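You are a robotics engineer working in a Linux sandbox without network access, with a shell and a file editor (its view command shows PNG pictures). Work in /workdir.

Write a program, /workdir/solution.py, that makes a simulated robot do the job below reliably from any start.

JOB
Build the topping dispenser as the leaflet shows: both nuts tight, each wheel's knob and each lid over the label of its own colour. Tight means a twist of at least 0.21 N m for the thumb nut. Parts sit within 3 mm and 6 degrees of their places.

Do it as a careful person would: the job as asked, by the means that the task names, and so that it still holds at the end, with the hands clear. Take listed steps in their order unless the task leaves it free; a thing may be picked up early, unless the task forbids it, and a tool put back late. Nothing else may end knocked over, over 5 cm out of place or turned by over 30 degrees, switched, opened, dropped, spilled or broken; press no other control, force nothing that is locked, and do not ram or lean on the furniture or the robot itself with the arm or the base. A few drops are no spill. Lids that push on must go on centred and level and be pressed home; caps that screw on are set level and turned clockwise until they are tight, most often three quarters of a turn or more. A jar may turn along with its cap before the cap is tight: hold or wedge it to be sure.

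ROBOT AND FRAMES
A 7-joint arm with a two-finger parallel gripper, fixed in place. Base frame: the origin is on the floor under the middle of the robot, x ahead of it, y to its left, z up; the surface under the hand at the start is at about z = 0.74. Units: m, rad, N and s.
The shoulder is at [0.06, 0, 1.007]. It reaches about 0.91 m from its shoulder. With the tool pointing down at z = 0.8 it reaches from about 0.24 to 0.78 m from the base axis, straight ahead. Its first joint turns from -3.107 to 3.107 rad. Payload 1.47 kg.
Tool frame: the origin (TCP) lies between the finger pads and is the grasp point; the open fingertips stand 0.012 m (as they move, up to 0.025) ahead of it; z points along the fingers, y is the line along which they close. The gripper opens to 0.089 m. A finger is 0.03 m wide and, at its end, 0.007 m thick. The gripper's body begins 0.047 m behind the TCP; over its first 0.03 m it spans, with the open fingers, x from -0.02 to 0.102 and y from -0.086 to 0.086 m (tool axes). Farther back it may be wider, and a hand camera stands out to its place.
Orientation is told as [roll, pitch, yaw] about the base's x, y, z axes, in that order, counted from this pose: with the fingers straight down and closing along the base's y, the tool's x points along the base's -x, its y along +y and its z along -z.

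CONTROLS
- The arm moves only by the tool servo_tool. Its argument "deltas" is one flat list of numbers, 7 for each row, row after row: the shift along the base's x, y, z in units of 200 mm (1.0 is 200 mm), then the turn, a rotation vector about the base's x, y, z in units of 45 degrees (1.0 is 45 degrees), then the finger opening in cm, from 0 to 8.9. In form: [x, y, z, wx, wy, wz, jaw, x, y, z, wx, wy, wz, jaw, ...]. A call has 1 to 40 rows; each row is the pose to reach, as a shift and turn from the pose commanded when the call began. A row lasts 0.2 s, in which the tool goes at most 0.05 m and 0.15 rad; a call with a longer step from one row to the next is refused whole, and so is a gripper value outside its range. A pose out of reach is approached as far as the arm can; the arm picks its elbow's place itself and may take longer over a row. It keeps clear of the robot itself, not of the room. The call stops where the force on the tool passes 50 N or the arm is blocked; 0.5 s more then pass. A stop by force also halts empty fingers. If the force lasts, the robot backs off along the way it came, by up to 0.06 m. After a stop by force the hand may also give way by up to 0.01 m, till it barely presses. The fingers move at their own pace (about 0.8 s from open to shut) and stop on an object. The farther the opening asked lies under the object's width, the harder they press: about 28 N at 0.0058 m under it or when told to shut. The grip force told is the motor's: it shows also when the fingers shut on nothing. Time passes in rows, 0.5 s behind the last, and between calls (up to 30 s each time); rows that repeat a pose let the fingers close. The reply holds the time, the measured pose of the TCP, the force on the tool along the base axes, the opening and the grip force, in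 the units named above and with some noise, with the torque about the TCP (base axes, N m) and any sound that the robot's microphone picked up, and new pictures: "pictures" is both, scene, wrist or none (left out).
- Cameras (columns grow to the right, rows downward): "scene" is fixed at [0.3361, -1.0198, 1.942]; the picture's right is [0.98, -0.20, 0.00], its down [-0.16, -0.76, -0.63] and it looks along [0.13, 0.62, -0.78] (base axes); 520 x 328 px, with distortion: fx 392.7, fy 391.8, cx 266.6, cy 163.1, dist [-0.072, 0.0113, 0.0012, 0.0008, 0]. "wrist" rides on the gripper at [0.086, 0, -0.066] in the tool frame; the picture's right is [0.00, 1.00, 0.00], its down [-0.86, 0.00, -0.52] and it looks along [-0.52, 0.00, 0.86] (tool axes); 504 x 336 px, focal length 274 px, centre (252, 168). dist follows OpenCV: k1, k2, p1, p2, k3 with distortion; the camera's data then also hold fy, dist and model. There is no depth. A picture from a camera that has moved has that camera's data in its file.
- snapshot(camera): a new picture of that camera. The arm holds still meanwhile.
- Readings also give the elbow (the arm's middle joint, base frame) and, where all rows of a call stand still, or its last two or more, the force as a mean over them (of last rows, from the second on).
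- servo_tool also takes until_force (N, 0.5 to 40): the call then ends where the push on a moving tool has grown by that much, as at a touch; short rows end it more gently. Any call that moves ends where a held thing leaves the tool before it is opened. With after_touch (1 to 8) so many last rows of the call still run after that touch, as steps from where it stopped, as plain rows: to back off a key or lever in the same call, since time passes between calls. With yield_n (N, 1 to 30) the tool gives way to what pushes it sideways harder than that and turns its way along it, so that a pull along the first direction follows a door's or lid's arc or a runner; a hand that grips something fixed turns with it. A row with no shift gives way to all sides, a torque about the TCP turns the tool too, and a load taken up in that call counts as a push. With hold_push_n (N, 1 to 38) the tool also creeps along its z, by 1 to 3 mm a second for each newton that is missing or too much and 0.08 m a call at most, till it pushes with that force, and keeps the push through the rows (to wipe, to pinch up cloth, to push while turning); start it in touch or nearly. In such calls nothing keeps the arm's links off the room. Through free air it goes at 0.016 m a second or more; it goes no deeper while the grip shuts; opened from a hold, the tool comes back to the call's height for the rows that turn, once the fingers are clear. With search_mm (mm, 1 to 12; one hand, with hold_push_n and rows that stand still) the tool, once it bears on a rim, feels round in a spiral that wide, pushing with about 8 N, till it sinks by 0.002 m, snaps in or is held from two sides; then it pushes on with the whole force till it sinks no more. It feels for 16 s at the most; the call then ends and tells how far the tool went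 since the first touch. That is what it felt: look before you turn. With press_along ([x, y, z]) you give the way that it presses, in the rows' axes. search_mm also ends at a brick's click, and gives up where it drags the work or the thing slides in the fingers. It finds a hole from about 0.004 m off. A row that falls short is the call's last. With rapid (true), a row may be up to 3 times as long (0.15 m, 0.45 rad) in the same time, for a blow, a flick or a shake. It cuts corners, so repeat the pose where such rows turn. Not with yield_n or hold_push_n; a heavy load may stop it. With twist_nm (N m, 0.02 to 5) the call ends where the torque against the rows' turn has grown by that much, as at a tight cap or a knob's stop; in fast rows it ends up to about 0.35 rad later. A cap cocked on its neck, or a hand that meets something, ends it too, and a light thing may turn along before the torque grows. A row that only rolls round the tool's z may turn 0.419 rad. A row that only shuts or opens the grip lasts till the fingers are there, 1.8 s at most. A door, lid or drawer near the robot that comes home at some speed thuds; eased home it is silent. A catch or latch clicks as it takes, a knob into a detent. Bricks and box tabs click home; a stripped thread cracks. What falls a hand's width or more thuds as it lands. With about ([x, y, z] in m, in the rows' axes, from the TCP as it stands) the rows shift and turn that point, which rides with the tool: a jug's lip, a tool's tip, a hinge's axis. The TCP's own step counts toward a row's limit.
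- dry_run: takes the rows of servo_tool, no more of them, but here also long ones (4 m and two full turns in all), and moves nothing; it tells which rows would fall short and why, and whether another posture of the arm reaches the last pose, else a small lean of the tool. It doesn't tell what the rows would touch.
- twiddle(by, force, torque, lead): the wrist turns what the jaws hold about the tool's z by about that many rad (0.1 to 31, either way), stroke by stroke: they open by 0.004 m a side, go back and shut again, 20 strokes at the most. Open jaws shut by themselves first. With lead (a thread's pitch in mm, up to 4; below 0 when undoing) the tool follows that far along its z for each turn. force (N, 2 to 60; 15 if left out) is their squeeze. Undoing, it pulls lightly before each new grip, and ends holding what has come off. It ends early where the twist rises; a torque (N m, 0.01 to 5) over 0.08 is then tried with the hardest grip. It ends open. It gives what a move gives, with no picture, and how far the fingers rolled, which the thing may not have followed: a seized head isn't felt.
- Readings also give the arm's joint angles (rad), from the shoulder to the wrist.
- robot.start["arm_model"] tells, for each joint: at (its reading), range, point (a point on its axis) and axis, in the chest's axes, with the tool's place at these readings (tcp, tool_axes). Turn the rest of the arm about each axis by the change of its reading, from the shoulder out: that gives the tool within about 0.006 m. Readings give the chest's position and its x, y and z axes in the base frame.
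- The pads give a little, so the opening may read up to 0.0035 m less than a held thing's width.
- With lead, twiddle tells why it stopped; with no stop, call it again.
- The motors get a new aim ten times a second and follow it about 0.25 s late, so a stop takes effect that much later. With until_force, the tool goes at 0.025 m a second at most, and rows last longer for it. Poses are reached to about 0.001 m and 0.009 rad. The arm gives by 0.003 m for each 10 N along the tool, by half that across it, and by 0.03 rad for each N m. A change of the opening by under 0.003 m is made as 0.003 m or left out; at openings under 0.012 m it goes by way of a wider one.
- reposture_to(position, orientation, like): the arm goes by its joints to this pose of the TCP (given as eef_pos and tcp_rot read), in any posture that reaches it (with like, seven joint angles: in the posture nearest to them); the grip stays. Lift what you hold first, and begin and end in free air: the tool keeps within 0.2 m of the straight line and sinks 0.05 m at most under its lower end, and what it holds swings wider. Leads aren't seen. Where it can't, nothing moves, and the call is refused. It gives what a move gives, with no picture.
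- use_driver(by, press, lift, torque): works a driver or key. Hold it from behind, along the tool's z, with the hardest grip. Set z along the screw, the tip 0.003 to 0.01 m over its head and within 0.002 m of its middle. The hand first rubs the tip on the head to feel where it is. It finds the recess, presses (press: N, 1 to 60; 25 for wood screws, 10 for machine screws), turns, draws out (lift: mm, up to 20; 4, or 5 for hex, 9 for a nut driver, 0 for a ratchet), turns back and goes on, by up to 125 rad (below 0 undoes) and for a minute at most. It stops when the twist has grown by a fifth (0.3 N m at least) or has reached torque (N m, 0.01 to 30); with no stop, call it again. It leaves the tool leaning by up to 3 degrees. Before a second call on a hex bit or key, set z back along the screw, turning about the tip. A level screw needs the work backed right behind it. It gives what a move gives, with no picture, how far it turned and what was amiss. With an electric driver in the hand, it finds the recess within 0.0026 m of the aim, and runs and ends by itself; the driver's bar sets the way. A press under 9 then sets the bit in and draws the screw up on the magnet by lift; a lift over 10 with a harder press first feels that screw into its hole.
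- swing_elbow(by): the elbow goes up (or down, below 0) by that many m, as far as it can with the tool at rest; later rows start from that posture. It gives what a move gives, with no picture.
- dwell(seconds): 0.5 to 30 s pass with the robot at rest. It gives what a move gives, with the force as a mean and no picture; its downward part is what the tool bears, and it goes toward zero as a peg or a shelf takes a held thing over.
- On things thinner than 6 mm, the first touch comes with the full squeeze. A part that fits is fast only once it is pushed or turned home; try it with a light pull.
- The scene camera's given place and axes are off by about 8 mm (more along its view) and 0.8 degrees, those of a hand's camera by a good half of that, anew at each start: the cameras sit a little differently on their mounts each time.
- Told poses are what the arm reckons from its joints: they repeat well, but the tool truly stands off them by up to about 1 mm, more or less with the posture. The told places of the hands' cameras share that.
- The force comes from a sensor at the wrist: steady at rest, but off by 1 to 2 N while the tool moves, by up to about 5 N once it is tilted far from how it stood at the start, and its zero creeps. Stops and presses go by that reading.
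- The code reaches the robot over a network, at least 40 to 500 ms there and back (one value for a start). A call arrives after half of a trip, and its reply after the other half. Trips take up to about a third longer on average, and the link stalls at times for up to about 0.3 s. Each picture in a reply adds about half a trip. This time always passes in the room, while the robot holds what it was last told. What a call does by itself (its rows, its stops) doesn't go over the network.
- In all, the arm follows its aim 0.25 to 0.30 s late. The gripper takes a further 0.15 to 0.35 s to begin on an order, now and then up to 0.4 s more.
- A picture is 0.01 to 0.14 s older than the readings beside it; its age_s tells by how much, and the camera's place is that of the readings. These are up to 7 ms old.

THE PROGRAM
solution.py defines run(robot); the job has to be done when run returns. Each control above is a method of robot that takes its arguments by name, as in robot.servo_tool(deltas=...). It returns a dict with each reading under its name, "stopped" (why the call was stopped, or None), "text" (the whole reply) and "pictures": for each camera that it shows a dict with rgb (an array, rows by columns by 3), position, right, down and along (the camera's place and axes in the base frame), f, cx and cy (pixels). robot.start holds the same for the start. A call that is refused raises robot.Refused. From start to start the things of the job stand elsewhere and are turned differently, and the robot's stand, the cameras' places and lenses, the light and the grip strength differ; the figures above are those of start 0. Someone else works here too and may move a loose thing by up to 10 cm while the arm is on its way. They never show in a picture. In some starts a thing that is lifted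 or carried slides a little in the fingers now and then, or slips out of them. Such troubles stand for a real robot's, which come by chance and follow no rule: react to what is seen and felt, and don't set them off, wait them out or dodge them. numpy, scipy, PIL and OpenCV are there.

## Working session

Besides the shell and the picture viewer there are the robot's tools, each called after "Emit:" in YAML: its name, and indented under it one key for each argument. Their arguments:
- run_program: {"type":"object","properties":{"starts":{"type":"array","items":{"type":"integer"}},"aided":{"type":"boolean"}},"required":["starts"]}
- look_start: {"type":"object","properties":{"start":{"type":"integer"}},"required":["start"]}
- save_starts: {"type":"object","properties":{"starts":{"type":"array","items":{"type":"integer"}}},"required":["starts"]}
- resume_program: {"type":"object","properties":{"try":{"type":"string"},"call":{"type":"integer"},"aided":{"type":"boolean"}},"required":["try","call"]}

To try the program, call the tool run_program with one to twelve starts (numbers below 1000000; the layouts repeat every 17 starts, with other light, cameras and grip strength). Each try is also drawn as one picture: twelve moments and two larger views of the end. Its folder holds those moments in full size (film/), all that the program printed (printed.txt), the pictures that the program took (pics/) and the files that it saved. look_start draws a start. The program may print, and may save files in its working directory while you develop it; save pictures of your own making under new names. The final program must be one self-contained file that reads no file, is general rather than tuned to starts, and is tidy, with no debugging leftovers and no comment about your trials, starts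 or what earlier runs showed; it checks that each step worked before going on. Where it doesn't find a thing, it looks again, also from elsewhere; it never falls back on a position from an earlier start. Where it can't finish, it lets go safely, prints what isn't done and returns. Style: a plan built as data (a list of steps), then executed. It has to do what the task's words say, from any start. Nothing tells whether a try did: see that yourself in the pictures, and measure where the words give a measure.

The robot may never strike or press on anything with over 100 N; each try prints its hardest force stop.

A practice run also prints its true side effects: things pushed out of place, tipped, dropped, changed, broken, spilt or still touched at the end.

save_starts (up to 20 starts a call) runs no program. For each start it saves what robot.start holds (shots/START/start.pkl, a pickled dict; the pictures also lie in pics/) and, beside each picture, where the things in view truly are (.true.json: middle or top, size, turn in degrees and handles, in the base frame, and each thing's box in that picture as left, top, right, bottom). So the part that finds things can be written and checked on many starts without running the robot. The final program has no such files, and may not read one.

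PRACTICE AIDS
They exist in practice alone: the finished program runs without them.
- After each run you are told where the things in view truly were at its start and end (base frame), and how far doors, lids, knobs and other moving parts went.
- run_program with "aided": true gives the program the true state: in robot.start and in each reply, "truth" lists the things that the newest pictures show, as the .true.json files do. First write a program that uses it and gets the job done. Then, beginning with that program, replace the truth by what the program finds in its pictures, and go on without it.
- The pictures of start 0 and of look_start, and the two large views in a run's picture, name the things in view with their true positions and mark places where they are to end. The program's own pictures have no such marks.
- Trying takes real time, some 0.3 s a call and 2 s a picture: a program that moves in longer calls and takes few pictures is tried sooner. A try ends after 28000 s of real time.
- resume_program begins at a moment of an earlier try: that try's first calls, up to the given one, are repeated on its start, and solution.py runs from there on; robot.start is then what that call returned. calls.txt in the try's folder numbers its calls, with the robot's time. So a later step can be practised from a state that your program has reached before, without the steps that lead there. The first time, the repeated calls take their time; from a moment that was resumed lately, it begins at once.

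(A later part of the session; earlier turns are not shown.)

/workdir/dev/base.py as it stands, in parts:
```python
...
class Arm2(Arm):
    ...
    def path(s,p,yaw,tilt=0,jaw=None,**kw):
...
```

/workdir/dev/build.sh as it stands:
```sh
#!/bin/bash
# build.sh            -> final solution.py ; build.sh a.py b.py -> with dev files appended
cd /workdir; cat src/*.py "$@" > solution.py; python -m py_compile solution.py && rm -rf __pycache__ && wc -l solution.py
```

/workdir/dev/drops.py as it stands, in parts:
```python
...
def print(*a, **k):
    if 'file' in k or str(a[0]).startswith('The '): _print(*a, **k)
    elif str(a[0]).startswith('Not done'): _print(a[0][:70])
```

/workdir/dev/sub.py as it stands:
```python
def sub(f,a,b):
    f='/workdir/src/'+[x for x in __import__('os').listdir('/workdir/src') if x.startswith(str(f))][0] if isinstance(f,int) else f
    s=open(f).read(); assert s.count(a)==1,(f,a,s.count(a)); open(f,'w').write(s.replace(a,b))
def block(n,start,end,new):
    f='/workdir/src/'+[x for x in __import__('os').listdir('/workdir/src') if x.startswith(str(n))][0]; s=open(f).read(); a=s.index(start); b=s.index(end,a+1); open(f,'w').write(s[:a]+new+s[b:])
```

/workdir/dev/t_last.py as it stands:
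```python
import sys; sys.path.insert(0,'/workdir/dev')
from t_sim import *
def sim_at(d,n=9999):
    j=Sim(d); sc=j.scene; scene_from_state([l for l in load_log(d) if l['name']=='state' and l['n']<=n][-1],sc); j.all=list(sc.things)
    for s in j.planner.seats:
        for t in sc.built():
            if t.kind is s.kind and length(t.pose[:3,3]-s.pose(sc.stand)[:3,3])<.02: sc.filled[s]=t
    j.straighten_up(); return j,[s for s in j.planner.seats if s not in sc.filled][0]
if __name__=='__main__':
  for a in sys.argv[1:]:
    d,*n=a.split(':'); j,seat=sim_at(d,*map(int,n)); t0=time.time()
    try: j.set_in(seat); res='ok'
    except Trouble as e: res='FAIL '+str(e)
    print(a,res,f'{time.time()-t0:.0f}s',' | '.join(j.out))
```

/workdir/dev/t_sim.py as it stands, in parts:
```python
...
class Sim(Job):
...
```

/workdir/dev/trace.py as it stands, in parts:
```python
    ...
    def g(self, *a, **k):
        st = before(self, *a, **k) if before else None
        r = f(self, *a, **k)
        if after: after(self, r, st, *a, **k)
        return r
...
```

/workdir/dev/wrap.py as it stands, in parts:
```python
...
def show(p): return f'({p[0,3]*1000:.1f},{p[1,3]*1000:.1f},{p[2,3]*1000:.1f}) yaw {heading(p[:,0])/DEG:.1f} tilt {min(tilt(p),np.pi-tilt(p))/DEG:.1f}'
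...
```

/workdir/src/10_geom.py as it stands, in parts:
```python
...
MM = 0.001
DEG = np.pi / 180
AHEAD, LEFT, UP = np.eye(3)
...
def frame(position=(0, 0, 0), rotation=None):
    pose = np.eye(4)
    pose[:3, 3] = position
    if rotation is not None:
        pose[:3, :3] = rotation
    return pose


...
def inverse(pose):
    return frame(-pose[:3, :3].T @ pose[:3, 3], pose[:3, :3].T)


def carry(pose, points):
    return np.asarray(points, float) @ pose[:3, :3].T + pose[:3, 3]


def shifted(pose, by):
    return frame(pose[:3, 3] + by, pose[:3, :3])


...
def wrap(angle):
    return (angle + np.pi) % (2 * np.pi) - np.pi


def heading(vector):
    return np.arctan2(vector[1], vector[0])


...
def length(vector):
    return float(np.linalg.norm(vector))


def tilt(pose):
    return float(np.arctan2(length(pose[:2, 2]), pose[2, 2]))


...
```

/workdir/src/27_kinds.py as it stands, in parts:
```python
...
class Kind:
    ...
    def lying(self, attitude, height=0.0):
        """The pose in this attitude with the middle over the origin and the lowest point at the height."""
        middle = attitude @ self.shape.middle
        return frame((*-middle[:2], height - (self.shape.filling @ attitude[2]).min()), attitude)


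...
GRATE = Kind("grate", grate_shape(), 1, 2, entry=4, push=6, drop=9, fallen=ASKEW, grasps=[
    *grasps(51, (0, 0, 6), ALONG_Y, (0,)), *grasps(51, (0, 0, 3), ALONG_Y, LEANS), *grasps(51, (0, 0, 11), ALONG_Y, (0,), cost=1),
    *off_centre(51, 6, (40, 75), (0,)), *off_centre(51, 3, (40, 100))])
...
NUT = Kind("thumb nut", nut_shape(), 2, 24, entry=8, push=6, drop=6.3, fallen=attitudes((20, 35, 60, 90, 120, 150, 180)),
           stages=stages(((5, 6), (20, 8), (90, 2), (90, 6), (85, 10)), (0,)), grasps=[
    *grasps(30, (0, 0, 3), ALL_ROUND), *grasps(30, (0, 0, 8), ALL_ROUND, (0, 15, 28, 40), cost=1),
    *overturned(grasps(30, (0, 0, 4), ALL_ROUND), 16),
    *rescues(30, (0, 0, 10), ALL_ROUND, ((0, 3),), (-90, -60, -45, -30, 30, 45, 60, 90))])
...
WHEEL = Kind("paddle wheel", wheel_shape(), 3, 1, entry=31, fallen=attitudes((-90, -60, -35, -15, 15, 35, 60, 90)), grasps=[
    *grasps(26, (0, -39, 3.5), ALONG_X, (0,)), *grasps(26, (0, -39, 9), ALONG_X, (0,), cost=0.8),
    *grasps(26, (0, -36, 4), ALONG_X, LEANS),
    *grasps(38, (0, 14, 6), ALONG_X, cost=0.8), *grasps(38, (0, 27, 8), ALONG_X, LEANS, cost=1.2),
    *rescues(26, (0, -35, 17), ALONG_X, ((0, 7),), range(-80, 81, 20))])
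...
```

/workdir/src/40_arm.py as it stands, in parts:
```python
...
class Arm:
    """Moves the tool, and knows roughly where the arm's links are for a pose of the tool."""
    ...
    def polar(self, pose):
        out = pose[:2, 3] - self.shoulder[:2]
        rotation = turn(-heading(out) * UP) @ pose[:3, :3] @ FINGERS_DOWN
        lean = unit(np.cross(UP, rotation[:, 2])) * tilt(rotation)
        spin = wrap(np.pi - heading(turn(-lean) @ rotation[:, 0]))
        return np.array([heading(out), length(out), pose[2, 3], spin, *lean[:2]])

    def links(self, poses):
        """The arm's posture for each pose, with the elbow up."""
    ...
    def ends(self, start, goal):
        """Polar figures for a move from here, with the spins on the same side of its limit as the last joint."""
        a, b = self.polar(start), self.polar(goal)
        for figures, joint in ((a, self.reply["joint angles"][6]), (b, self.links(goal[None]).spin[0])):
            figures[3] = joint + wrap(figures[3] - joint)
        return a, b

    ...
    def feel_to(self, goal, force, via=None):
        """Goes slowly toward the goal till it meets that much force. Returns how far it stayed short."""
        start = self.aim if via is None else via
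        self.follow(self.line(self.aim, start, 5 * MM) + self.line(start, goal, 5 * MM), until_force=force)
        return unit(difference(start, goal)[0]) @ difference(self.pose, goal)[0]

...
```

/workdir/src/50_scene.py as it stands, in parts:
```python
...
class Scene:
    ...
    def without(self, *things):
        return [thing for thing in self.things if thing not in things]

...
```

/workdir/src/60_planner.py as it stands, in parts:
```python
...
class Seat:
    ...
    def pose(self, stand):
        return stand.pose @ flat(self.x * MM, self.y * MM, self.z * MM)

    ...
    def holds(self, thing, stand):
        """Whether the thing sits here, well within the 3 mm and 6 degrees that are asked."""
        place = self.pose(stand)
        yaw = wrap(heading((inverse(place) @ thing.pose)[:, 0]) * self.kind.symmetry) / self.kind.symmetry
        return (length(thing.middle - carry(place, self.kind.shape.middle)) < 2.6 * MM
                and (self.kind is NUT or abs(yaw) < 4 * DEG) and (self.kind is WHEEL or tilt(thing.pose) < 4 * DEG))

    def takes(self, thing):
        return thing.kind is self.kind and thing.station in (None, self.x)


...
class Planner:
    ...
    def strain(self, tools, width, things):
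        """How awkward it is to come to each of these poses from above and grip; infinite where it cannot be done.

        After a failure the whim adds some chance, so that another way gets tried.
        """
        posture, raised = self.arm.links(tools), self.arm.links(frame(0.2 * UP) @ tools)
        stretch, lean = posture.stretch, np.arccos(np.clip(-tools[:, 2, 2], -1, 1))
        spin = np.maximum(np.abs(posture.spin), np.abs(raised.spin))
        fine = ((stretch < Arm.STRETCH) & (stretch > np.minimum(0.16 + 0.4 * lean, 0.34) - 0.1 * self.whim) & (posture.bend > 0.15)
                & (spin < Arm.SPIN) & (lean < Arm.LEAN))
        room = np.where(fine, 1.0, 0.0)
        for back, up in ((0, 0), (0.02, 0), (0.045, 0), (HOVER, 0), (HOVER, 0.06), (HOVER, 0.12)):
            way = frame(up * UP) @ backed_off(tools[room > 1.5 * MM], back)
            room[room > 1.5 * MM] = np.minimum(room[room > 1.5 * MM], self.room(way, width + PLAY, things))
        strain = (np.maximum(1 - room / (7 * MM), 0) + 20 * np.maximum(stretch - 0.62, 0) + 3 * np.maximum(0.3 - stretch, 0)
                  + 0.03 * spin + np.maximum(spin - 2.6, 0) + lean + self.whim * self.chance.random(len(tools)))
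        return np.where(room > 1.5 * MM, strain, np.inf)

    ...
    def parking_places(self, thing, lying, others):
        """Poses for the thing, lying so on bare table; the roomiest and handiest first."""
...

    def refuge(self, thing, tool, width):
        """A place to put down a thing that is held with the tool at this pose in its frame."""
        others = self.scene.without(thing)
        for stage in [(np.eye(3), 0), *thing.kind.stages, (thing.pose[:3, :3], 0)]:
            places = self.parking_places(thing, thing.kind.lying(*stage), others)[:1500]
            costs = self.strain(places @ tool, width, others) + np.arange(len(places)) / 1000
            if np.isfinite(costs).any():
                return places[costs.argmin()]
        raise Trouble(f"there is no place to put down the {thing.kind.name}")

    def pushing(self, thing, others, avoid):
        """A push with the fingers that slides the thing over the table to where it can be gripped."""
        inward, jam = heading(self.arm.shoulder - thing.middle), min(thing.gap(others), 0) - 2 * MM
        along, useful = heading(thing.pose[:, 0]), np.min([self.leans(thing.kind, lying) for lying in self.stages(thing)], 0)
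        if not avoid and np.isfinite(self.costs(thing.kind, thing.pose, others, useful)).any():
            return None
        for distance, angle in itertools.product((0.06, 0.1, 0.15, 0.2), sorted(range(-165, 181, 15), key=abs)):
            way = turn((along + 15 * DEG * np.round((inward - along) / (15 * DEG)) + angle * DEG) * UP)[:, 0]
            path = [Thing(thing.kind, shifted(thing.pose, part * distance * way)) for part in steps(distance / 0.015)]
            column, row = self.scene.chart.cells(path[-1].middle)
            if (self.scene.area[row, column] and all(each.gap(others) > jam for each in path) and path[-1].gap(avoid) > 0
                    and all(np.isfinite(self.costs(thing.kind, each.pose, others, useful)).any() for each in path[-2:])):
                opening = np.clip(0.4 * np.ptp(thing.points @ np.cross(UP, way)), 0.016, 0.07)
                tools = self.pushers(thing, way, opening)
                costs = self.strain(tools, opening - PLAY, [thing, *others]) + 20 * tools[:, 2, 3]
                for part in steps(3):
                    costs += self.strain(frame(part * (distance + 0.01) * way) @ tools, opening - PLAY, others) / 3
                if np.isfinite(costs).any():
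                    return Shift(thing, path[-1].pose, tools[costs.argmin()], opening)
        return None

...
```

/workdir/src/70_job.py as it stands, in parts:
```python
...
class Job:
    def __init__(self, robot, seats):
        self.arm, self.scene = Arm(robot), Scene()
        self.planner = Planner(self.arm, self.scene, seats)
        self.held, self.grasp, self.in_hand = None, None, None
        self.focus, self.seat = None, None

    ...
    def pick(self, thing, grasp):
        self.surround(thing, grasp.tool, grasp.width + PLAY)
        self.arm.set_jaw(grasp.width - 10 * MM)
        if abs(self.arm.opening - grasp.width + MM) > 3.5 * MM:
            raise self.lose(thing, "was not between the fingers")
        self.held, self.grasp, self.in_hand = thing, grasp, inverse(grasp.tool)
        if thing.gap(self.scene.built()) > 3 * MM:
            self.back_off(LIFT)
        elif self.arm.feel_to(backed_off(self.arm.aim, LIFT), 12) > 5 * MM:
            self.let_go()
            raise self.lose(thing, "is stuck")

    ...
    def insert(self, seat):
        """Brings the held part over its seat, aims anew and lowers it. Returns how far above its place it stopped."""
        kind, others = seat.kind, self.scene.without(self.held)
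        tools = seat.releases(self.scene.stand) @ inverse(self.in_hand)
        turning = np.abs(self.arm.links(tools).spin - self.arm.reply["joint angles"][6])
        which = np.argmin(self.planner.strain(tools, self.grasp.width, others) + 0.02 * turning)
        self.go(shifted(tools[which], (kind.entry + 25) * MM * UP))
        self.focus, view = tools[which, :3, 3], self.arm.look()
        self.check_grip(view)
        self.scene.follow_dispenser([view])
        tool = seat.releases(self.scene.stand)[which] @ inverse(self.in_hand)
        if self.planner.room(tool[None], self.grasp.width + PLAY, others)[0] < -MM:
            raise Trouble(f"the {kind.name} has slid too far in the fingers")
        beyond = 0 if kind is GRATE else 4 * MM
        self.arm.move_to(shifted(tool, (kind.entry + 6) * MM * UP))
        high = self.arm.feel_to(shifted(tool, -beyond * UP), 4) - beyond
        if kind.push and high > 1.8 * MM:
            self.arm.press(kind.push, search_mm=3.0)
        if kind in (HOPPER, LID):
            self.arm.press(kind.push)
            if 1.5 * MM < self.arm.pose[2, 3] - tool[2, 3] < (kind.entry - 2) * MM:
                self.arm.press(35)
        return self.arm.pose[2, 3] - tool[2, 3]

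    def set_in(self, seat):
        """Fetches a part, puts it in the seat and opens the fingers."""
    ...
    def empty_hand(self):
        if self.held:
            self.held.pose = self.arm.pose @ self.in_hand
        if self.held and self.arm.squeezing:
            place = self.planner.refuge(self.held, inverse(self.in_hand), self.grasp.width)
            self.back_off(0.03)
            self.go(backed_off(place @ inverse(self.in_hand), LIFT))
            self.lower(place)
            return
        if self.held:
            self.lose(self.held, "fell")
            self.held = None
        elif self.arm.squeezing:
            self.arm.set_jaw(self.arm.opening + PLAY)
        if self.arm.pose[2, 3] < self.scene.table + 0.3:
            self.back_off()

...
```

```bash
cd /workdir && cat src/30_view.py src/35_chart.py
```

```text
# ---------------------------------------------------------------- pictures and edge fitting

def camera_pose(picture):
    axes = np.c_[picture["right"], picture["down"], picture["along"]]
    return frame(picture["position"], Rotation.from_matrix(axes).as_matrix())


@dataclass
class Eye:
    """The hand camera: its told place on the tool, and how far it truly sits off that."""
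    mount: np.ndarray
    error: np.ndarray = field(default_factory=frame)


class View:
    """One picture of the hand camera."""

    def __init__(self, picture, eye, opening):
        self.eye, self.opening = eye, opening
        self.told = camera_pose(picture)
        self.f, self.centre = picture["f"], np.array([picture["cx"], picture["cy"]]) - 0.5
        self.rgb = np.ascontiguousarray(picture["rgb"])
        self.size = np.array(self.rgb.shape[1::-1])
        smooth = cv2.GaussianBlur(self.rgb.astype(np.float32), (0, 0), 0.6)
        self.slopes = [cv2.Scharr(smooth, -1, dx, 1 - dx) / 32 for dx in (1, 0)]
        self.tool = self.told @ inverse(eye.mount)
        self.fingers = finger_shape(opening), self.tool

    @property
    def pose(self):
        return self.told @ self.eye.error

    def pixels(self, points):
        """Where points given in the camera's frame show."""
        return points[..., :2] / np.maximum(points[..., 2:], 1e-3) * self.f + self.centre

    def project(self, points):
        return self.pixels(carry(inverse(self.pose), points))

    def rays(self, pixels):
        return np.c_[(pixels - self.centre) / self.f, np.ones(len(pixels))] @ self.pose[:3, :3].T

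    def on_level(self, pixels, z):
        """Where the pixels' rays meet the level z; those that never do end far away."""
        rays = self.rays(pixels)
        return self.pose[:3, 3] + rays * ((z - self.pose[2, 3]) / np.minimum(rays[:, 2:], -1e-3))

    def inside(self, pixels, border=3):
        return ((pixels > border) & (pixels < self.size - 1 - border)).all(-1)

    def sees(self, points, others=()):
        """Which points of the base frame are in the picture and not behind the hand or the others."""
        seen = self.inside(self.project(points))
        for shape, pose in [self.fingers, *others]:
            back = inverse(pose)
            seen[seen] = ~shape.hides(carry(back, self.pose[:3, 3]), carry(back, points[seen]), shape.margin)
        return seen

    def colours(self, points, others=()):
        columns, rows = np.round(self.project(points[self.sees(points, others)])).astype(int).T
        return self.rgb[rows, columns].astype(float)

    def sample(self, picture, points):
        """The picture's values where a table of points shows; 0 outside it."""
        return cv2.remap(picture, np.float32(np.clip(self.project(points), -9, 9999)), None, cv2.INTER_NEAREST)

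    @cached_property
    def open_sight(self):
        """A picture that is 1 where the room shows and 0 where the hand does."""
        columns, rows = np.meshgrid(*(np.arange(1.5, count, 4) for count in self.size))
        seen = self.sees(self.pose[:3, 3] + 0.5 * self.rays(np.c_[columns.ravel(), rows.ravel()]))
        return cv2.resize(seen.reshape(rows.shape).astype(np.uint8), tuple(self.size), interpolation=cv2.INTER_NEAREST)

    def steepness(self, points):
        """1 for points that are seen from above, down to 0 for those seen from the side."""
        return np.clip(2.5 * unit(self.pose[:3, 3] - points)[..., 2] - 1.2, 0, 1)

    @cached_property
    def trust(self):
        """How much each pixel counts in a search."""
        columns, rows = np.meshgrid(*(np.arange(count) for count in self.size))
        steep = self.steepness(self.pose[:3, 3] + self.rays(np.c_[columns.ravel(), rows.ravel()]))
        return np.float32(steep.reshape(rows.shape) * self.open_sight)

    @cached_property
    def edges(self):
        """All edge pixels, with their tangents and how clear they are (0..1)."""
        gx, gy = self.slopes
        xx, xy, yy = (gx * gx).sum(2), (gx * gy).sum(2), (gy * gy).sum(2)
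        angle, strength = np.arctan2(2 * xy, xx - yy) / 2, np.sqrt(np.hypot(xx - yy, 2 * xy))
        dx, dy = ((16 * strength * wave(angle)).astype(np.int16) for wave in (np.cos, np.sin))
        at = np.nonzero(cv2.Canny(dx, dy, 40, 60, L2gradient=True) * self.open_sight)
        return np.c_[at[1], at[0]], np.c_[-np.sin(angle[at]), np.cos(angle[at])], clearness(strength[at])

    def edge_strength(self, pixels, normals, offsets):
        """How sharply the colour changes across each spot, at the given offsets along its normal."""
        tangents = normals[:, ::-1] * [1, -1]
        spots = pixels[:, None] + offsets[:, None] * normals[:, None]
        spots = np.vstack([spots + k * tangents[:, None] for k in (-1.3, 0, 1.3)]).astype(np.float32)
        gx, gy = (cv2.remap(slope, spots, None, cv2.INTER_CUBIC).reshape(3, len(pixels), -1, 3).mean(0)
                  for slope in self.slopes)
        nx, ny = normals.T[:, :, None, None]
        across = np.linalg.norm(gx * nx + gy * ny, axis=-1)
        return np.maximum(across - 0.7 * np.linalg.norm(gy * nx - gx * ny, axis=-1), 0)


def clearness(strength):
    return strength ** 2 / (strength ** 2 + 25)


class Trace:
    """The edges of one shape that one view should show, and the edge strength round them."""
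    STEP = 0.5

    def __init__(self, view, shape, in_camera, others, reach):
        self.view = view
        eye = inverse(in_camera)[:3, 3]
        points, tangents, weights = shape.edge_spots(eye)
        keep = view.sees(carry(view.pose @ in_camera, points), others)
        keep[keep] = ~shape.hides(eye, points[keep])
        self.kept = keep
        self.points, self.weights = points[keep], weights[keep]
        self.pixels = view.pixels(carry(in_camera, self.points))
        along = view.pixels(carry(in_camera, self.points + tangents[keep] * MM)) - self.pixels
        self.weights = self.weights * np.minimum(np.linalg.norm(along, axis=1) * 1.5, 1)
        self.normals = unit(along)[:, ::-1] * [1, -1]
        self.offsets = np.arange(-reach - 1, reach + 1.01, self.STEP)
        self.strength = (view.edge_strength(self.pixels, self.normals, self.offsets) if keep.any()
                         else np.zeros((0, len(self.offsets))))

    def moved(self, in_camera):
        return ((self.view.pixels(carry(in_camera, self.points)) - self.pixels) * self.normals).sum(1)

    def nearest_edges(self, spread):
        """For each spot: the offset of the edge that it most likely is, and how clear that edge is (0..1)."""
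        left, mid, right = self.strength[:, :-2], self.strength[:, 1:-1], self.strength[:, 2:]
        clear = clearness(mid) * ((mid >= left) & (mid > right))
        best = (clear * mid ** 0.25 * np.exp(-0.5 * (self.offsets[1:-1] / spread) ** 2)).argmax(1)
        a, b, c, clear = (each[np.arange(len(best)), best] for each in (left, mid, right, clear))
        return self.offsets[best + 1] + self.STEP * np.clip((c - a) / (2 * (2 * b - a - c) + 1e-6), -1, 1), clear


def fit_edges(items, place, doubt, reaches=(4, 3, 2, 2), start=None):
    """Fits parameters so that modelled edges meet those in the pictures.

    items: (view, shape, others); place(x) gives each item's pose in its camera; doubt: the spread
    expected of each parameter. Returns x, the share of the edges that were met, and x's covariance.
    """
    doubt = np.asarray(doubt, float)
    x = np.zeros(len(doubt)) if start is None else np.array(start, float)
    share, normal = 0.0, np.eye(len(x))
    for reach in reaches:
        traces = [Trace(view, shape, pose, others, reach) for (view, shape, others), pose in zip(items, place(x))]
        weights = np.concatenate([trace.weights for trace in traces])
        if len(weights) < 8:
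            return x, 0.0, np.diag(doubt ** 2)
        offsets, clear = np.hstack([trace.nearest_edges(0.6 * reach) for trace in traces])
        slopes = np.array([np.concatenate([trace.moved(pose) for trace, pose in zip(traces, place(x + step))])
                           for step in np.diag(doubt * 1e-3)]).T * 1e3
        step = np.zeros(len(x))
        for width in np.linspace(reach, max(reach / 4, 0.5), 4):
            trust = 0.3 * weights * clear / (1 + ((offsets - slopes @ step) / width) ** 2) ** 2
            normal = slopes.T @ (slopes * trust[:, None]) + np.eye(len(x))
            step = np.linalg.solve(normal, slopes.T @ (trust * offsets) - x / doubt)
        x = x + step * doubt
        share = np.average(clear * np.exp(-0.5 * ((offsets - slopes @ step) / 0.8) ** 2), weights=weights + 1e-9)
    return x, share, np.linalg.inv(normal) * np.outer(doubt, doubt)


def refine(shape, pose, views, others, doubt, reaches=(4, 3, 2, 2)):
    """The pose nearby at which the shape best meets the views, and the share of its edges that it meets there."""
    pivot, backs = carry(pose, shape.middle), [inverse(view.pose) for view in views]
    if not views:
        return pose, 0.0
    step, share, _ = fit_edges([(view, shape, others) for view in views],
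                               lambda x: backs @ nudged(pose, x, pivot), doubt, reaches)
    return nudged(pose, step, pivot), share


def spread(across, upward, tilting, turning):
    """The doubt about a pose, from mm and degrees."""
    return np.array([across * MM, across * MM, upward * MM, tilting * DEG, tilting * DEG, turning * DEG]) + 1e-6


# ---------------------------------------------------------------- searching pictures for shapes

class Chart:
    """A patch of the table from above. Edges of several views agree on the level where they truly lie.

    Edges in the known things are left out.
    """
    CELL = 2.5 * MM
    WAYS = 8

    def __init__(self, views, low, high, table, known=()):
        self.views, self.low, self.table, self.known = views, np.array(low[:2]), table, known
        self.size = np.ceil((np.array(high[:2]) - self.low) / self.CELL).astype(int)
        self.layers = {}

    def places(self, cells):
        return self.low + np.asarray(cells) * self.CELL

    def cells(self, points):
        return np.clip(np.round((points[..., :2] - self.low) / self.CELL), 0, self.size - 1).astype(np.int32)

    def hull(self, points):
        blank = np.zeros(self.size[::-1], np.uint8)
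        return cv2.fillConvexPoly(blank, cv2.convexHull(self.cells(points)), 1) > 0

    def warp(self, view, picture, height):
        corners = np.float32([(0, 0), (1, 0), (0, 1)])
        origin, right, down = carry(inverse(view.pose), np.c_[self.places(corners), [self.table + height] * 3])
        lens = np.array([[view.f, 0, view.centre[0]], [0, view.f, view.centre[1]], [0, 0, 1]])
        return cv2.warpPerspective(picture, lens @ np.c_[right - origin, down - origin, origin], tuple(self.size),
                                   flags=cv2.INTER_LINEAR | cv2.WARP_INVERSE_MAP)

    def bare(self, wood):
        """A map of the cells where some view shows the table's own colour."""
        bare = np.zeros(self.size[::-1], bool)
        for view in self.views:
            ratio = np.log((cv2.blur(view.rgb, (3, 3)) + 5.0) / (wood + 5))
            alike = (np.ptp(ratio, axis=2) < 0.25) & (np.abs(ratio.mean(2)) < 0.35)
            bare |= self.warp(view, alike * view.trust, 0) > 0.3
        return ndimage.binary_closing(bare)

    def layer(self, height):
        """For each direction, a map of how well the views bear out an edge at this height."""
        if height not in self.layers:
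            total = np.zeros((self.WAYS, *self.size[::-1]), np.float32)
            weight = np.full(self.size[::-1], 0.2, np.float32)
            for view in self.views:
                trust = self.warp(view, view.trust, height)
                x, y, w, h = cv2.boundingRect(np.uint8(trust > 0))
                if w and view.pose[2, 3] > self.table + height + 0.03:
                    total[:, y:y + h, x:x + w] += self.ridges(view, height, (x, y), (w, h)) * trust[y:y + h, x:x + w]
                    weight += trust
            for thing in self.known:
                if thing.points[:, 2].min() - 3 * MM < self.table + height < thing.points[:, 2].max() + 3 * MM:
                    rows, columns = np.nonzero(ndimage.binary_dilation(self.hull(thing.points), iterations=2))
                    points = np.c_[self.places(np.c_[columns, rows]), np.full(len(rows), self.table + height)]
                    total[:, rows, columns] *= thing.distance(points) > 3 * MM
            self.layers[height] = total / weight
        return self.layers[height]

    def ridges(self, view, height, corner, size):
        pixels, tangents, clear = view.edges
        ends = [view.on_level(pixels + k * tangents, self.table + height)[:, :2] for k in (-0.3, 0.3)]
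        ways = heading((ends[1] - ends[0]).T) / np.pi * self.WAYS
        marks = np.zeros((self.WAYS, *size[::-1]), np.float32)
        for end, rounded in itertools.product(ends, (np.floor(ways), np.ceil(ways))):
            cells = np.round((end - self.low) / self.CELL).astype(int) - corner
            keep = ((cells >= 0) & (cells < size)).all(1)
            worth = clear * np.minimum(2 - 2 * np.abs(ways - rounded), 1)
            np.maximum.at(marks, (rounded[keep].astype(int) % self.WAYS, cells[keep, 1], cells[keep, 0]), worth[keep])
        lines = [np.minimum(2 * cv2.GaussianBlur(mark, (0, 0), 0.9), 1) for mark in marks]
        return np.array([line - cv2.blur(line, (11, 11)) for line in lines])

    def matches(self, shape, lying, symmetry, count, rises=(0,)):
        """The best poses for the shape with their scores: lying as given or higher by a rise, at any place and turn."""
        eye = carry(inverse(lying), 3 * UP)
        points, tangents, weights = shape.edge_spots(eye)
        seen = ~shape.hides(eye, points, 0.1 * MM) | ~shape.hides(eye, points + 0.6 * MM * unit(eye), 0.1 * MM)
        points, tangents = carry(lying, points), tangents @ lying[:3, :3].T
        chosen = np.flatnonzero(seen & (np.abs(tangents[:, 2]) < 0.75) & (weights >= 0.5))
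        chosen = chosen[np.linspace(0, len(chosen) - 1, min(len(chosen), 70)).astype(int)]
        points, ways, weights = points[chosen], heading(tangents[chosen].T), weights[chosen] / weights[chosen].sum()
        radius = np.linalg.norm(points[:, :2], axis=1).max()
        pad, found = int(radius / self.CELL) + 2, []
        yaws = np.linspace(0, 2 * np.pi / symmetry, int(np.ceil(np.pi * radius / self.CELL / symmetry)), endpoint=False)
        for rise in rises:
            heights = np.round((points[:, 2] + rise) / (2 * MM) + 0.01).astype(int).tolist()
            layers = {h: np.pad(self.layer(h * 2 * MM), ((0, 0), (pad, pad), (pad, pad))) for h in set(heights)}
            (wide, high), (best, best_yaw) = self.size.tolist(), np.zeros((2, *self.size[::-1]), np.float32)
            for yaw in yaws:
                score = np.zeros_like(best)
                cells = np.round(carry(flat(yaw=yaw), points)[:, :2] / self.CELL).astype(int) + pad
                turned = np.round((ways + yaw) / np.pi * self.WAYS).astype(int) % self.WAYS
                for (x, y), way, h, weight in zip(cells.tolist(), turned.tolist(), heights, weights.tolist()):
                    cv2.scaleAdd(layers[h][way, y:y + high, x:x + wide], weight, score, score)
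                best_yaw[score > best] = yaw
                best = np.maximum(best, score)
            rows, columns = np.nonzero((best == cv2.dilate(best, np.ones((7, 7)))) & (best > 0.05))
            order = np.argsort(-best[rows, columns])[:count]
            found += [(best[y, x], flat(*self.places((x, y)), self.table + rise, best_yaw[y, x]) @ lying)
                      for y, x in zip(rows[order], columns[order])]
        return found
```

```bash
cd /workdir && python - <<'E'
import sys; sys.path.insert(0,'dev')
from sub import *
sub(70,'''        beyond = 0 if kind is GRATE else 4 * MM
''','')
sub(70,'high = self.arm.feel_to(shifted(tool, -beyond * UP), 4) - beyond','high = self.arm.feel_to(shifted(tool, -4 * MM * UP), 4) - 4 * MM')
block(60,'''        """Whether the thing sits here, well''','''    def takes(''','''        """Whether the thing sits here, as far as the camera can tell."""
        place = self.pose(stand)
        offset = thing.middle - carry(place, self.kind.shape.middle)
        yaw = wrap(heading((inverse(place) @ thing.pose)[:, 0]) * self.kind.symmetry) / self.kind.symmetry
        return (length(offset[:2]) < 3.3 * MM and abs(offset[2]) < 2.4 * MM
                and (self.kind is NUT or abs(yaw) < 4 * DEG) and (self.kind is WHEEL or tilt(thing.pose) < 4 * DEG))

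''')
E
dev/build.sh dev/wrap.py dev/trace.py; cat dev/lib.py; ls runs* -d | head; export OMP_NUM_THREADS=1; python dev/t_last.py 012_start15:113
```

```text
2051 solution.py
import sys,glob,pickle,time,json,re
sys.path.insert(0,'/workdir/dev')
for _f in sorted(glob.glob('/workdir/src/*.py')): exec(compile(open(_f).read(),_f,'exec'))
from PIL import Image
from sheet import sheet
from truth import truth
np.set_printoptions(precision=3,suppress=True,linewidth=200)
def draw(v,items,sc=3,crop=True,others=()):
    im=cv2.resize(v.rgb,None,fx=sc,fy=sc,interpolation=cv2.INTER_CUBIC); pts=[]
    for shape,pose in items:
        t=Trace(v,shape,inverse(v.pose)@pose,others,2)
        if not len(t.pixels): continue
        off,cl=t.nearest_edges(1.2)
        for p,o,c in zip(t.pixels,off,cl):
            q=((p+.5)*sc-.5); cv2.circle(im,tuple((q*16).astype(int)),18,(0,255,0) if abs(o)<.8 and c>.3 else (255,0,0),-1,cv2.LINE_AA,4)
        pts.append(t.pixels)
    im=Image.fromarray(im)
    if crop and pts:
        P=np.vstack(pts); c=(P.min(0)+P.max(0))/2*sc; h=max(np.ptp(P,axis=0))*sc*.62
        im=im.crop((c[0]-h,c[1]-h,c[0]+h,c[1]+h))
    return im.resize((400,400),Image.BICUBIC) if crop else im
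def show(p): return f'({p[0,3]*1000:.1f},{p[1,3]*1000:.1f},{p[2,3]*1000:.1f}) yaw {heading(p[:,0])/DEG:.1f} tilt {np.arccos(np.clip(abs(p[2,2]),0,1))/DEG:.1f}'
def load_log(d):
    L=pickle.load(open(f'/workdir/runs/{d}/log.pkl','rb'))
    for l in L:
        for p in l.get('reply',{}).get('pictures',{}).values(): p['rgb']=cv2.imdecode(p['rgb'],1)
    return L
def log_views(d):
    L=load_log(d); s=L[0]['reply']
    tool=frame(s['eef_pos'],Rotation.from_euler('xyz',s['tcp_rot']).as_matrix()@FINGERS_DOWN)
    eye=Eye(inverse(tool)@camera_pose(s['pictures']['wrist'])); op=s['opening']; V=[]
    for l in L[1:]:
        if 'reply' not in l: continue
        op=l['reply'].get('opening',op)
        if 'wrist' in l['reply']['pictures']:
            v=View(l['reply']['pictures']['wrist'],eye,op); v.n=l['n']; v.truth=l['reply'].get('truth'); V.append(v)
    return L,eye,V
def plot(scene,size=480,extra=()):
    c=scene.chart; im=np.dstack([scene.bare*60+170]*3).astype(np.uint8); im=cv2.resize(im,None,fx=2,fy=2)
    for t in list(scene.things)+list(extra):
        col={None:(0,0,0),-80:(150,0,220),0:(255,120,0),80:(0,160,0)}[t.station]
        if t.kind is HOPPER: col=(0,100,255)
        for ce,h in t.kind.shape.boxes:
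            P=carry(t.pose,ce+h*np.array(list(itertools.product((-1,1),repeat=3))))
            if t.kind is LEAFLET: P=P[1::2]
            cv2.polylines(im,[cv2.convexHull(((P[:,:2]-c.low)/c.CELL*2).astype(np.int32))],True,col,2)
    im=np.ascontiguousarray(im.transpose(1,0,2)[::-1,::-1]); k=size/max(im.shape); im=cv2.resize(im,None,fx=k,fy=k,interpolation=cv2.INTER_AREA)
    out=Image.new('RGB',(size,size)); out.paste(Image.fromarray(im)); return out
def against_truth(scene,TT):
    out=[]
    for t in TT:
        k=[k for k in PARTS+(STAND,) if t['name'].endswith(k.name)]
        if not k: continue
        k=k[0]; c=[x for x in scene.things if x.kind is k]
        if not c: out.append('NO '+t['name']); continue
        x=min(c,key=lambda x:length(x.middle-t['centre'])); e=length(x.middle-t['centre'])*1000; a=wrap((heading(x.pose[:,0])-t['yaw']*DEG)*k.symmetry)/k.symmetry/DEG
        col={None:'',-80:'purple',0:'orange',80:'green'}[x.station]
        if e>2.2 or (abs(a)>2 and k is not NUT) or not t['name'].startswith(col): out.append(f"{t['name']} {e:.1f}mm {a:.0f}deg {col}")
    return out
runs
012_start15:113 ok 2s PUSH grate r0.35>0.33 lean0 tilt 20>20 | SPIN [-2.2 -2.5 -3.3 -4. ] None ['pick', 'pick'] | SPIN [1.9 2.5 3.2] grate ['pick']
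```

```bash
cd /workdir && export OMP_NUM_THREADS=1; cat > /tmp/t.py <<'E'
import sys; sys.path.insert(0,'/workdir/dev')
from t_last import *
j,seat=sim_at('012_start15',113)
op=Sim.pick
def pick(s,t,g):
    tool=t.pose@g.tool
    print('pick',show(t.pose),'polar',s.arm.polar(tool),'from',s.arm.polar(s.arm.aim), s.arm.reply['joint angles'][6])
    for up in (0,.03,.07,.1,.15,.2,.3):
        p=s.arm.links((frame(up*UP)@tool)[None]); print(up,p.stretch,p.bend,p.spin)
    op(s,t,g)
Sim.pick=pick
og=Sim.go
def go(s,g):
    print('go',s.arm.polar(s.arm.aim),s.arm.polar(g),s.arm.ends(s.arm.aim,g)[0][3],s.arm.ends(s.arm.aim,g)[1][3],s.arm.links(g[None]).spin,s.arm.links(g[None]).bend); og(s,g); print(s.out[-1:])
Sim.go=go
j.set_in(seat)
E
python /tmp/t.py
```

```text
go [ 0.318  0.4    1.111 -1.571  0.     0.   ] [ 0.48   0.353  0.883 -2.472  0.     0.   ] -1.5707963267948963 -2.47154572351533 [-2.472] [0.738]
['PUSH grate r0.35>0.33 lean0 tilt 20>20']
go [ 0.48   0.353  0.883 -2.472  0.     0.   ] [ 0.503  0.421  0.853 -2.449  0.     0.   ] -2.47154572351533 -2.448534793648168 [-2.449] [0.676]
['PUSH grate r0.35>0.33 lean0 tilt 20>20']
pick (375.4,-92.1,749.7) yaw 79.1 tilt 19.9 polar [-0.41   0.325  0.776 -1.79   0.079 -0.337] from [ 0.156  0.345  0.853 -2.795  0.     0.   ] -2.7948166550659153
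0 [0.305] [0.19] [1.926]
0.03 [0.239] [0.15] [3.093]
0.07 [0.184] [0.304] [-2.16]
0.1 [0.191] [0.456] [-2.031]
0.15 [0.215] [0.651] [-1.959]
0.2 [0.248] [0.788] [-1.928]
0.3 [0.326] [0.955] [-1.895]
go [ 0.156  0.345  0.853 -2.795  0.     0.   ] [-0.29   0.238  1.019 -1.67   0.038 -0.345] -2.7948166550659153 -1.6697471298249245 [-1.78] [0.96]
['PUSH grate r0.35>0.33 lean0 tilt 20>20']
go [-0.29   0.238  1.019 -1.67   0.038 -0.345] [-0.428  0.302  0.842 -1.808  0.085 -0.336] -1.6697471298249242 -1.8076723936796375 [-2.207] [0.328]
['PUSH grate r0.35>0.33 lean0 tilt 20>20']
go [-0.421  0.31   0.819 -1.801  0.083 -0.337] [-0.043  0.417  0.825 -1.437 -0.     0.   ] -1.8011156810066042 -1.4369740815438323 [-1.437] [0.611]
["SPIN [1.9 2.5 3.2] grate ['pick', 'pick']"]
```

```bash
cd /workdir && python - <<'E'
import sys; sys.path.insert(0,'dev')
from sub import *
sub(60,'''        fine = ((stretch < Arm.STRETCH) & (stretch > np.minimum(0.16 + 0.4 * lean, 0.34) - 0.1 * self.whim) & (posture.bend > 0.15)
                & (spin < Arm.SPIN) & (lean < Arm.LEAN))
''','''        fine = ((stretch < Arm.STRETCH) & (stretch > np.minimum(0.16 + 0.4 * lean, 0.34) - 0.1 * self.whim)
                & (posture.bend > 0.15) & (lean < Arm.LEAN) & (spin < Arm.SPIN) & (np.abs(posture.spin - raised.spin) < 1.5))
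''')
block(60,'''    def refuge(self''','''    def pushing(''','''    def refuge(self, thing, tool, width, origin):
        """A place to put down a thing that is held with the tool at this pose in its frame; at worst where it came from."""
        others = self.scene.without(thing)
        for stage in [(np.eye(3), 0), *thing.kind.stages, (thing.pose[:3, :3], 0)]:
            places = self.parking_places(thing, thing.kind.lying(*stage), others)[:1500]
            costs = self.strain(places @ tool, width, others) + np.arange(len(places)) / 1000
            if np.isfinite(costs).any():
                return places[costs.argmin()]
        return origin

''')
sub(70,'self.held, self.grasp, self.in_hand = None, None, None','self.held, self.grasp, self.in_hand, self.origin = None, None, None, None')
sub(70,'self.held, self.grasp, self.in_hand = thing, grasp, inverse(grasp.tool)','self.held, self.grasp, self.in_hand, self.origin = thing, grasp, inverse(grasp.tool), thing.pose')
sub(70,'inverse(self.in_hand), self.grasp.width)','inverse(self.in_hand), self.grasp.width, self.origin)')
E
export OMP_NUM_THREADS=1; python dev/t_last.py 012_start15:113 013_start9 013_start12 013_start7; (python dev/t_sim.py 0 1 2 3 4 5 6 7 8 > /tmp/a.txt 2>&1 & python dev/t_sim.py 9 10 11 12 13 14 15 16 > /tmp/b.txt 2>&1; wait); cat /tmp/a.txt /tmp/b.txt | cut -c1-330
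```

```text
012_start15:113 FAIL there is no way to take the grate 2s 
013_start9 ok 3s SPIN [-2.6] None [] | park chute r0.67>0.54 lean20 tilt 90>90 | park chute r0.54>0.58 lean32 tilt 90>0
013_start12 ok 4s park hopper r0.24>0.51 lean0 tilt 90>90 | park hopper r0.51>0.57 lean32 tilt 90>0
013_start7 ok 1s 
0 cpu 24 move 432s reach 0.644 park paddle wheel r0.75>0.60 lean15 | park lid r0.58>0.57 lean15 | park lid r0.79>0.60 lean28
1 cpu 25 move 458s reach 0.644 PUSH grate r0.80>0.70 lean50 | park chute r0.76>0.61 lean15 | park paddle wheel r0.60>0.60 lean0 | park lid r0.59>0.57 lean15
2 cpu 25 move 415s reach 0.644 park hopper r0.74>0.62 lean15 | park lid r0.77>0.60 lean15
3 cpu 28 move 475s reach 0.644 park thumb nut r0.74>0.66 lean15 | park paddle wheel r0.75>0.59 lean15 | park hopper r0.73>0.68 lean15 | park lid r0.84>0.58 lean40
4 cpu 22 move 454s reach 0.644 park paddle wheel r0.83>0.69 lean58 early | park thumb nut r0.81>0.69 lean28 | park paddle wheel r0.70>0.69 lean0
5 cpu 20 move 422s reach 0.644 park hopper r0.78>0.57 lean15 | park hopper r0.79>0.67 lean28
6 cpu 19 move 412s reach 0.644 park hopper r0.74>0.56 lean15 | park lid r0.53>0.58 lean15
7 cpu 24 move 462s reach 0.644 park lid r0.70>0.60 lean0 early | park hopper r0.76>0.60 lean15 | park lid r0.75>0.55 lean28 | park lid r0.84>0.60 lean50
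8 cpu 19 move 417s reach 0.644 park chute r0.72>0.59 lean15
9 cpu 26 move 469s reach 0.644 SPIN [-2.6] None [] | park chute r0.55>0.58 lean15 | park hopper r0.86>0.64 lean58 | park lid r0.78>0.59 lean15 | park lid r0.73>0.57 lean28
10 cpu 33 move 492s reach 0.644 park lid r0.66>0.58 lean0 early | park thumb nut r0.74>0.64 lean15 | park hopper r0.75>0.66 lean15 | park chute r0.82>0.68 lean28 | park paddle wheel r0.64>0.64 lean0 | park hopper r0.79>0.66 lean20
11 cpu 24 move 437s reach 0.644 SPIN [-2.6] None [] | park hopper r0.72>0.57 lean15 | park hopper r0.80>0.68 lean28 | park lid r0.86>0.60 lean40
12 cpu 23 move 435s reach 0.644 park paddle wheel r0.23>0.56 lean0 | park hopper r0.76>0.62 lean15 | park hopper r0.81>0.59 lean40
13 cpu 27 move 448s reach 0.644 park thumb nut r0.73>0.62 lean15 | park chute r0.82>0.68 lean28 | park lid r0.64>0.58 lean15
14 cpu 24 move 451s reach 0.644 park lid r0.67>0.61 lean0 early | park hopper r0.73>0.53 lean15 | park hopper r0.87>0.66 lean50 | park lid r0.80>0.60 lean28
15 cpu 18 move 410s reach 0.644 park hopper r0.77>0.61 lean15
16 cpu 21 move 422s reach 0.644 park hopper r0.86>0.58 lean40 early | park thumb nut r0.72>0.67 lean15
```

```bash
cd /workdir && python - <<'E'
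import sys; sys.path.insert(0,'dev')
from sub import *
block(60,'''        fine = ((stretch < Arm.STRETCH)''','''        room = np.where(fine''','''        fine = ((stretch < Arm.STRETCH) & (stretch > np.minimum(0.16 + 0.4 * lean, 0.34) - 0.1 * self.whim)
                & (posture.bend > 0.15) & (lean < Arm.LEAN) & (spin < Arm.SPIN))
''')
sub(60,'''                  + 0.03 * spin + np.maximum(spin - 2.6, 0) + lean + self.whim * self.chance.random(len(tools)))''',
'''                  + 0.03 * spin + np.maximum(spin - 2.6, 0) + np.maximum(np.abs(posture.spin - raised.spin) - 1, 0)
                  + lean + self.whim * self.chance.random(len(tools)))''')
E
export OMP_NUM_THREADS=1; python dev/t_last.py 012_start15:113; (python dev/t_fall.py 0 13 > /tmp/a.txt 2>&1 & python dev/t_fall.py 13 26 > /tmp/b.txt 2>&1; wait); cat /tmp/a.txt /tmp/b.txt | cut -c1-260
```

```text
012_start15:113 ok 2s PUSH grate r0.35>0.33 lean0 tilt 20>20 | SPIN [-2.2 -2.5 -3.3 -4. ] None ['pick', 'pick'] | SPIN [1.9 2.5 3.2] grate ['pick']
0 thumb nut 180 [0.23 0.13] r0.67 top-64 ok 6s park r0.67>0.56 lean0 tilt 180>180 | park r0.56>0.57 lean28 tilt 180>90 | park r0.57>0.57 lean32 tilt 90>0
1 thumb nut 90 [0.22 0.04] r0.68 top132 ok 3s park r0.69>0.70 lean0 tilt 90>90 | park r0.70>0.69 lean32 tilt 90>0
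2 chute 90 [-0.2  -0.14] r0.44 top-104 ok 2s park r0.45>0.59 lean40 tilt 90>0
3 chute 90 [-0.38  0.1 ] r0.66 top128 ok 2s park r0.68>0.51 lean62 tilt 90>0
4 chute 64 [-0.16  0.15] r0.66 top46 ok 2s park r0.64>0.64 lean6 tilt 64>0
5 chute 180 [-0.36  0.06] r0.62 top-145 ok 3s park r0.62>0.64 lean20 tilt 180>90 | park r0.64>0.65 lean32 tilt 90>0
6 hopper 90 [0.03 0.12] r0.62 top-51 ok 2s park r0.59>0.59 lean20 tilt 90>0 | CLOSE 5 None | CLOSE 5 hopper
7 hopper 90 [0.13 0.12] r0.64 top143 ok 4s park r0.68>0.60 lean0 tilt 90>90 | park r0.60>0.58 lean40 tilt 90>0 | SPIN [-0.9 -1.1 -0.1  2.3  3.5  4.1] ['rearrange', 'rearrange', 'go']
8 hopper 180 [-0.22  0.11] r0.63 top59 ok 3s park r0.63>0.56 lean20 tilt 180>90 | park r0.56>0.61 lean32 tilt 90>0
9 lid 180 [-0.26 -0.17] r0.24 top-69 ok 4s park r0.24>0.56 lean0 tilt 180>140 | park r0.56>0.58 lean30 tilt 140>45
10 lid 145 [-0.34 -0.06] r0.50 top-73 ok 3s park r0.49>0.57 lean35 tilt 145>45
11 lid 145 [-0.32 -0.06] r0.54 top18 ok 2s park r0.53>0.57 lean35 tilt 145>45
12 paddle wheel 90 [0.07 0.12] r0.60 top-145 ok 4s PUSH r0.62>0.61 lean0 tilt 90>90 | park r0.61>0.56 lean32 tilt 90>0
13 thumb nut 180 [0.22 0.06] r0.60 top46 ok 4s park r0.60>0.57 lean28 tilt 180>90 | park r0.57>0.57 lean32 tilt 90>0
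14 thumb nut 90 [0.36 0.05] r0.52 top170 ok 3s park r0.53>0.58 lean30 tilt 90>5
15 chute 90 [-0.38 -0.11] r0.59 top-132 ok 3s park r0.61>0.55 lean62 tilt 90>0
16 chute 90 [-0.22  0.04] r0.62 top73 ok 7s PUSH r0.62>0.66 lean20 tilt 90>90 | park r0.66>0.62 lean0 tilt 90>90 | park r0.62>0.60 lean32 tilt 90>0
17 chute 64 [-0.11  0.12] r0.63 top-34 ok 2s park r0.61>0.65 lean6 tilt 64>0
18 chute 180 [-0.31  0.  ] r0.62 top159 ok 4s park r0.62>0.54 lean20 tilt 180>90 | park r0.54>0.58 lean40 tilt 90>0
19 hopper 90 [-0.19  0.11] r0.67 top-19 ok 4s park r0.63>0.53 lean0 tilt 90>90 | park r0.53>0.58 lean32 tilt 90>0
20 hopper 90 [0.06 0.16] r0.66 top-56 ok 4s park r0.64>0.52 lean0 tilt 90>90 | park r0.52>0.58 lean32 tilt 90>0
21 hopper 180 [0.05 0.12] r0.57 top-129 ok 3s park r0.57>0.54 lean30 tilt 180>90 | park r0.54>0.57 lean32 tilt 90>0
22 lid 180 [-0.31 -0.1 ] r0.45 top-89 ok 5s park r0.45>0.57 lean20 tilt 180>140 | park r0.57>0.58 lean30 tilt 140>45
23 lid 145 [-0.28 -0.02] r0.54 top43 ok 2s park r0.53>0.56 lean35 tilt 145>45
24 lid 145 [-0.17 -0.12] r0.31 top168 ok 6s PUSH r0.32>0.26 lean0 tilt 145>145 | park r0.26>0.55 lean5 tilt 145>145 | park r0.55>0.58 lean35 tilt 145>45
25 paddle wheel 90 [ 0.02 -0.09] r0.40 top-117 ok 3s PUSH r0.41>0.39 lean0 tilt 90>90 | park r0.39>0.54 lean62 tilt 90>0
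```

```bash
cd /workdir && dev/build.sh dev/wrap.py dev/trace.py && df -h /workdir | tail -1
```

```text
2052 solution.py
/dev/vda        252G  2.8G   79G   4% /
```

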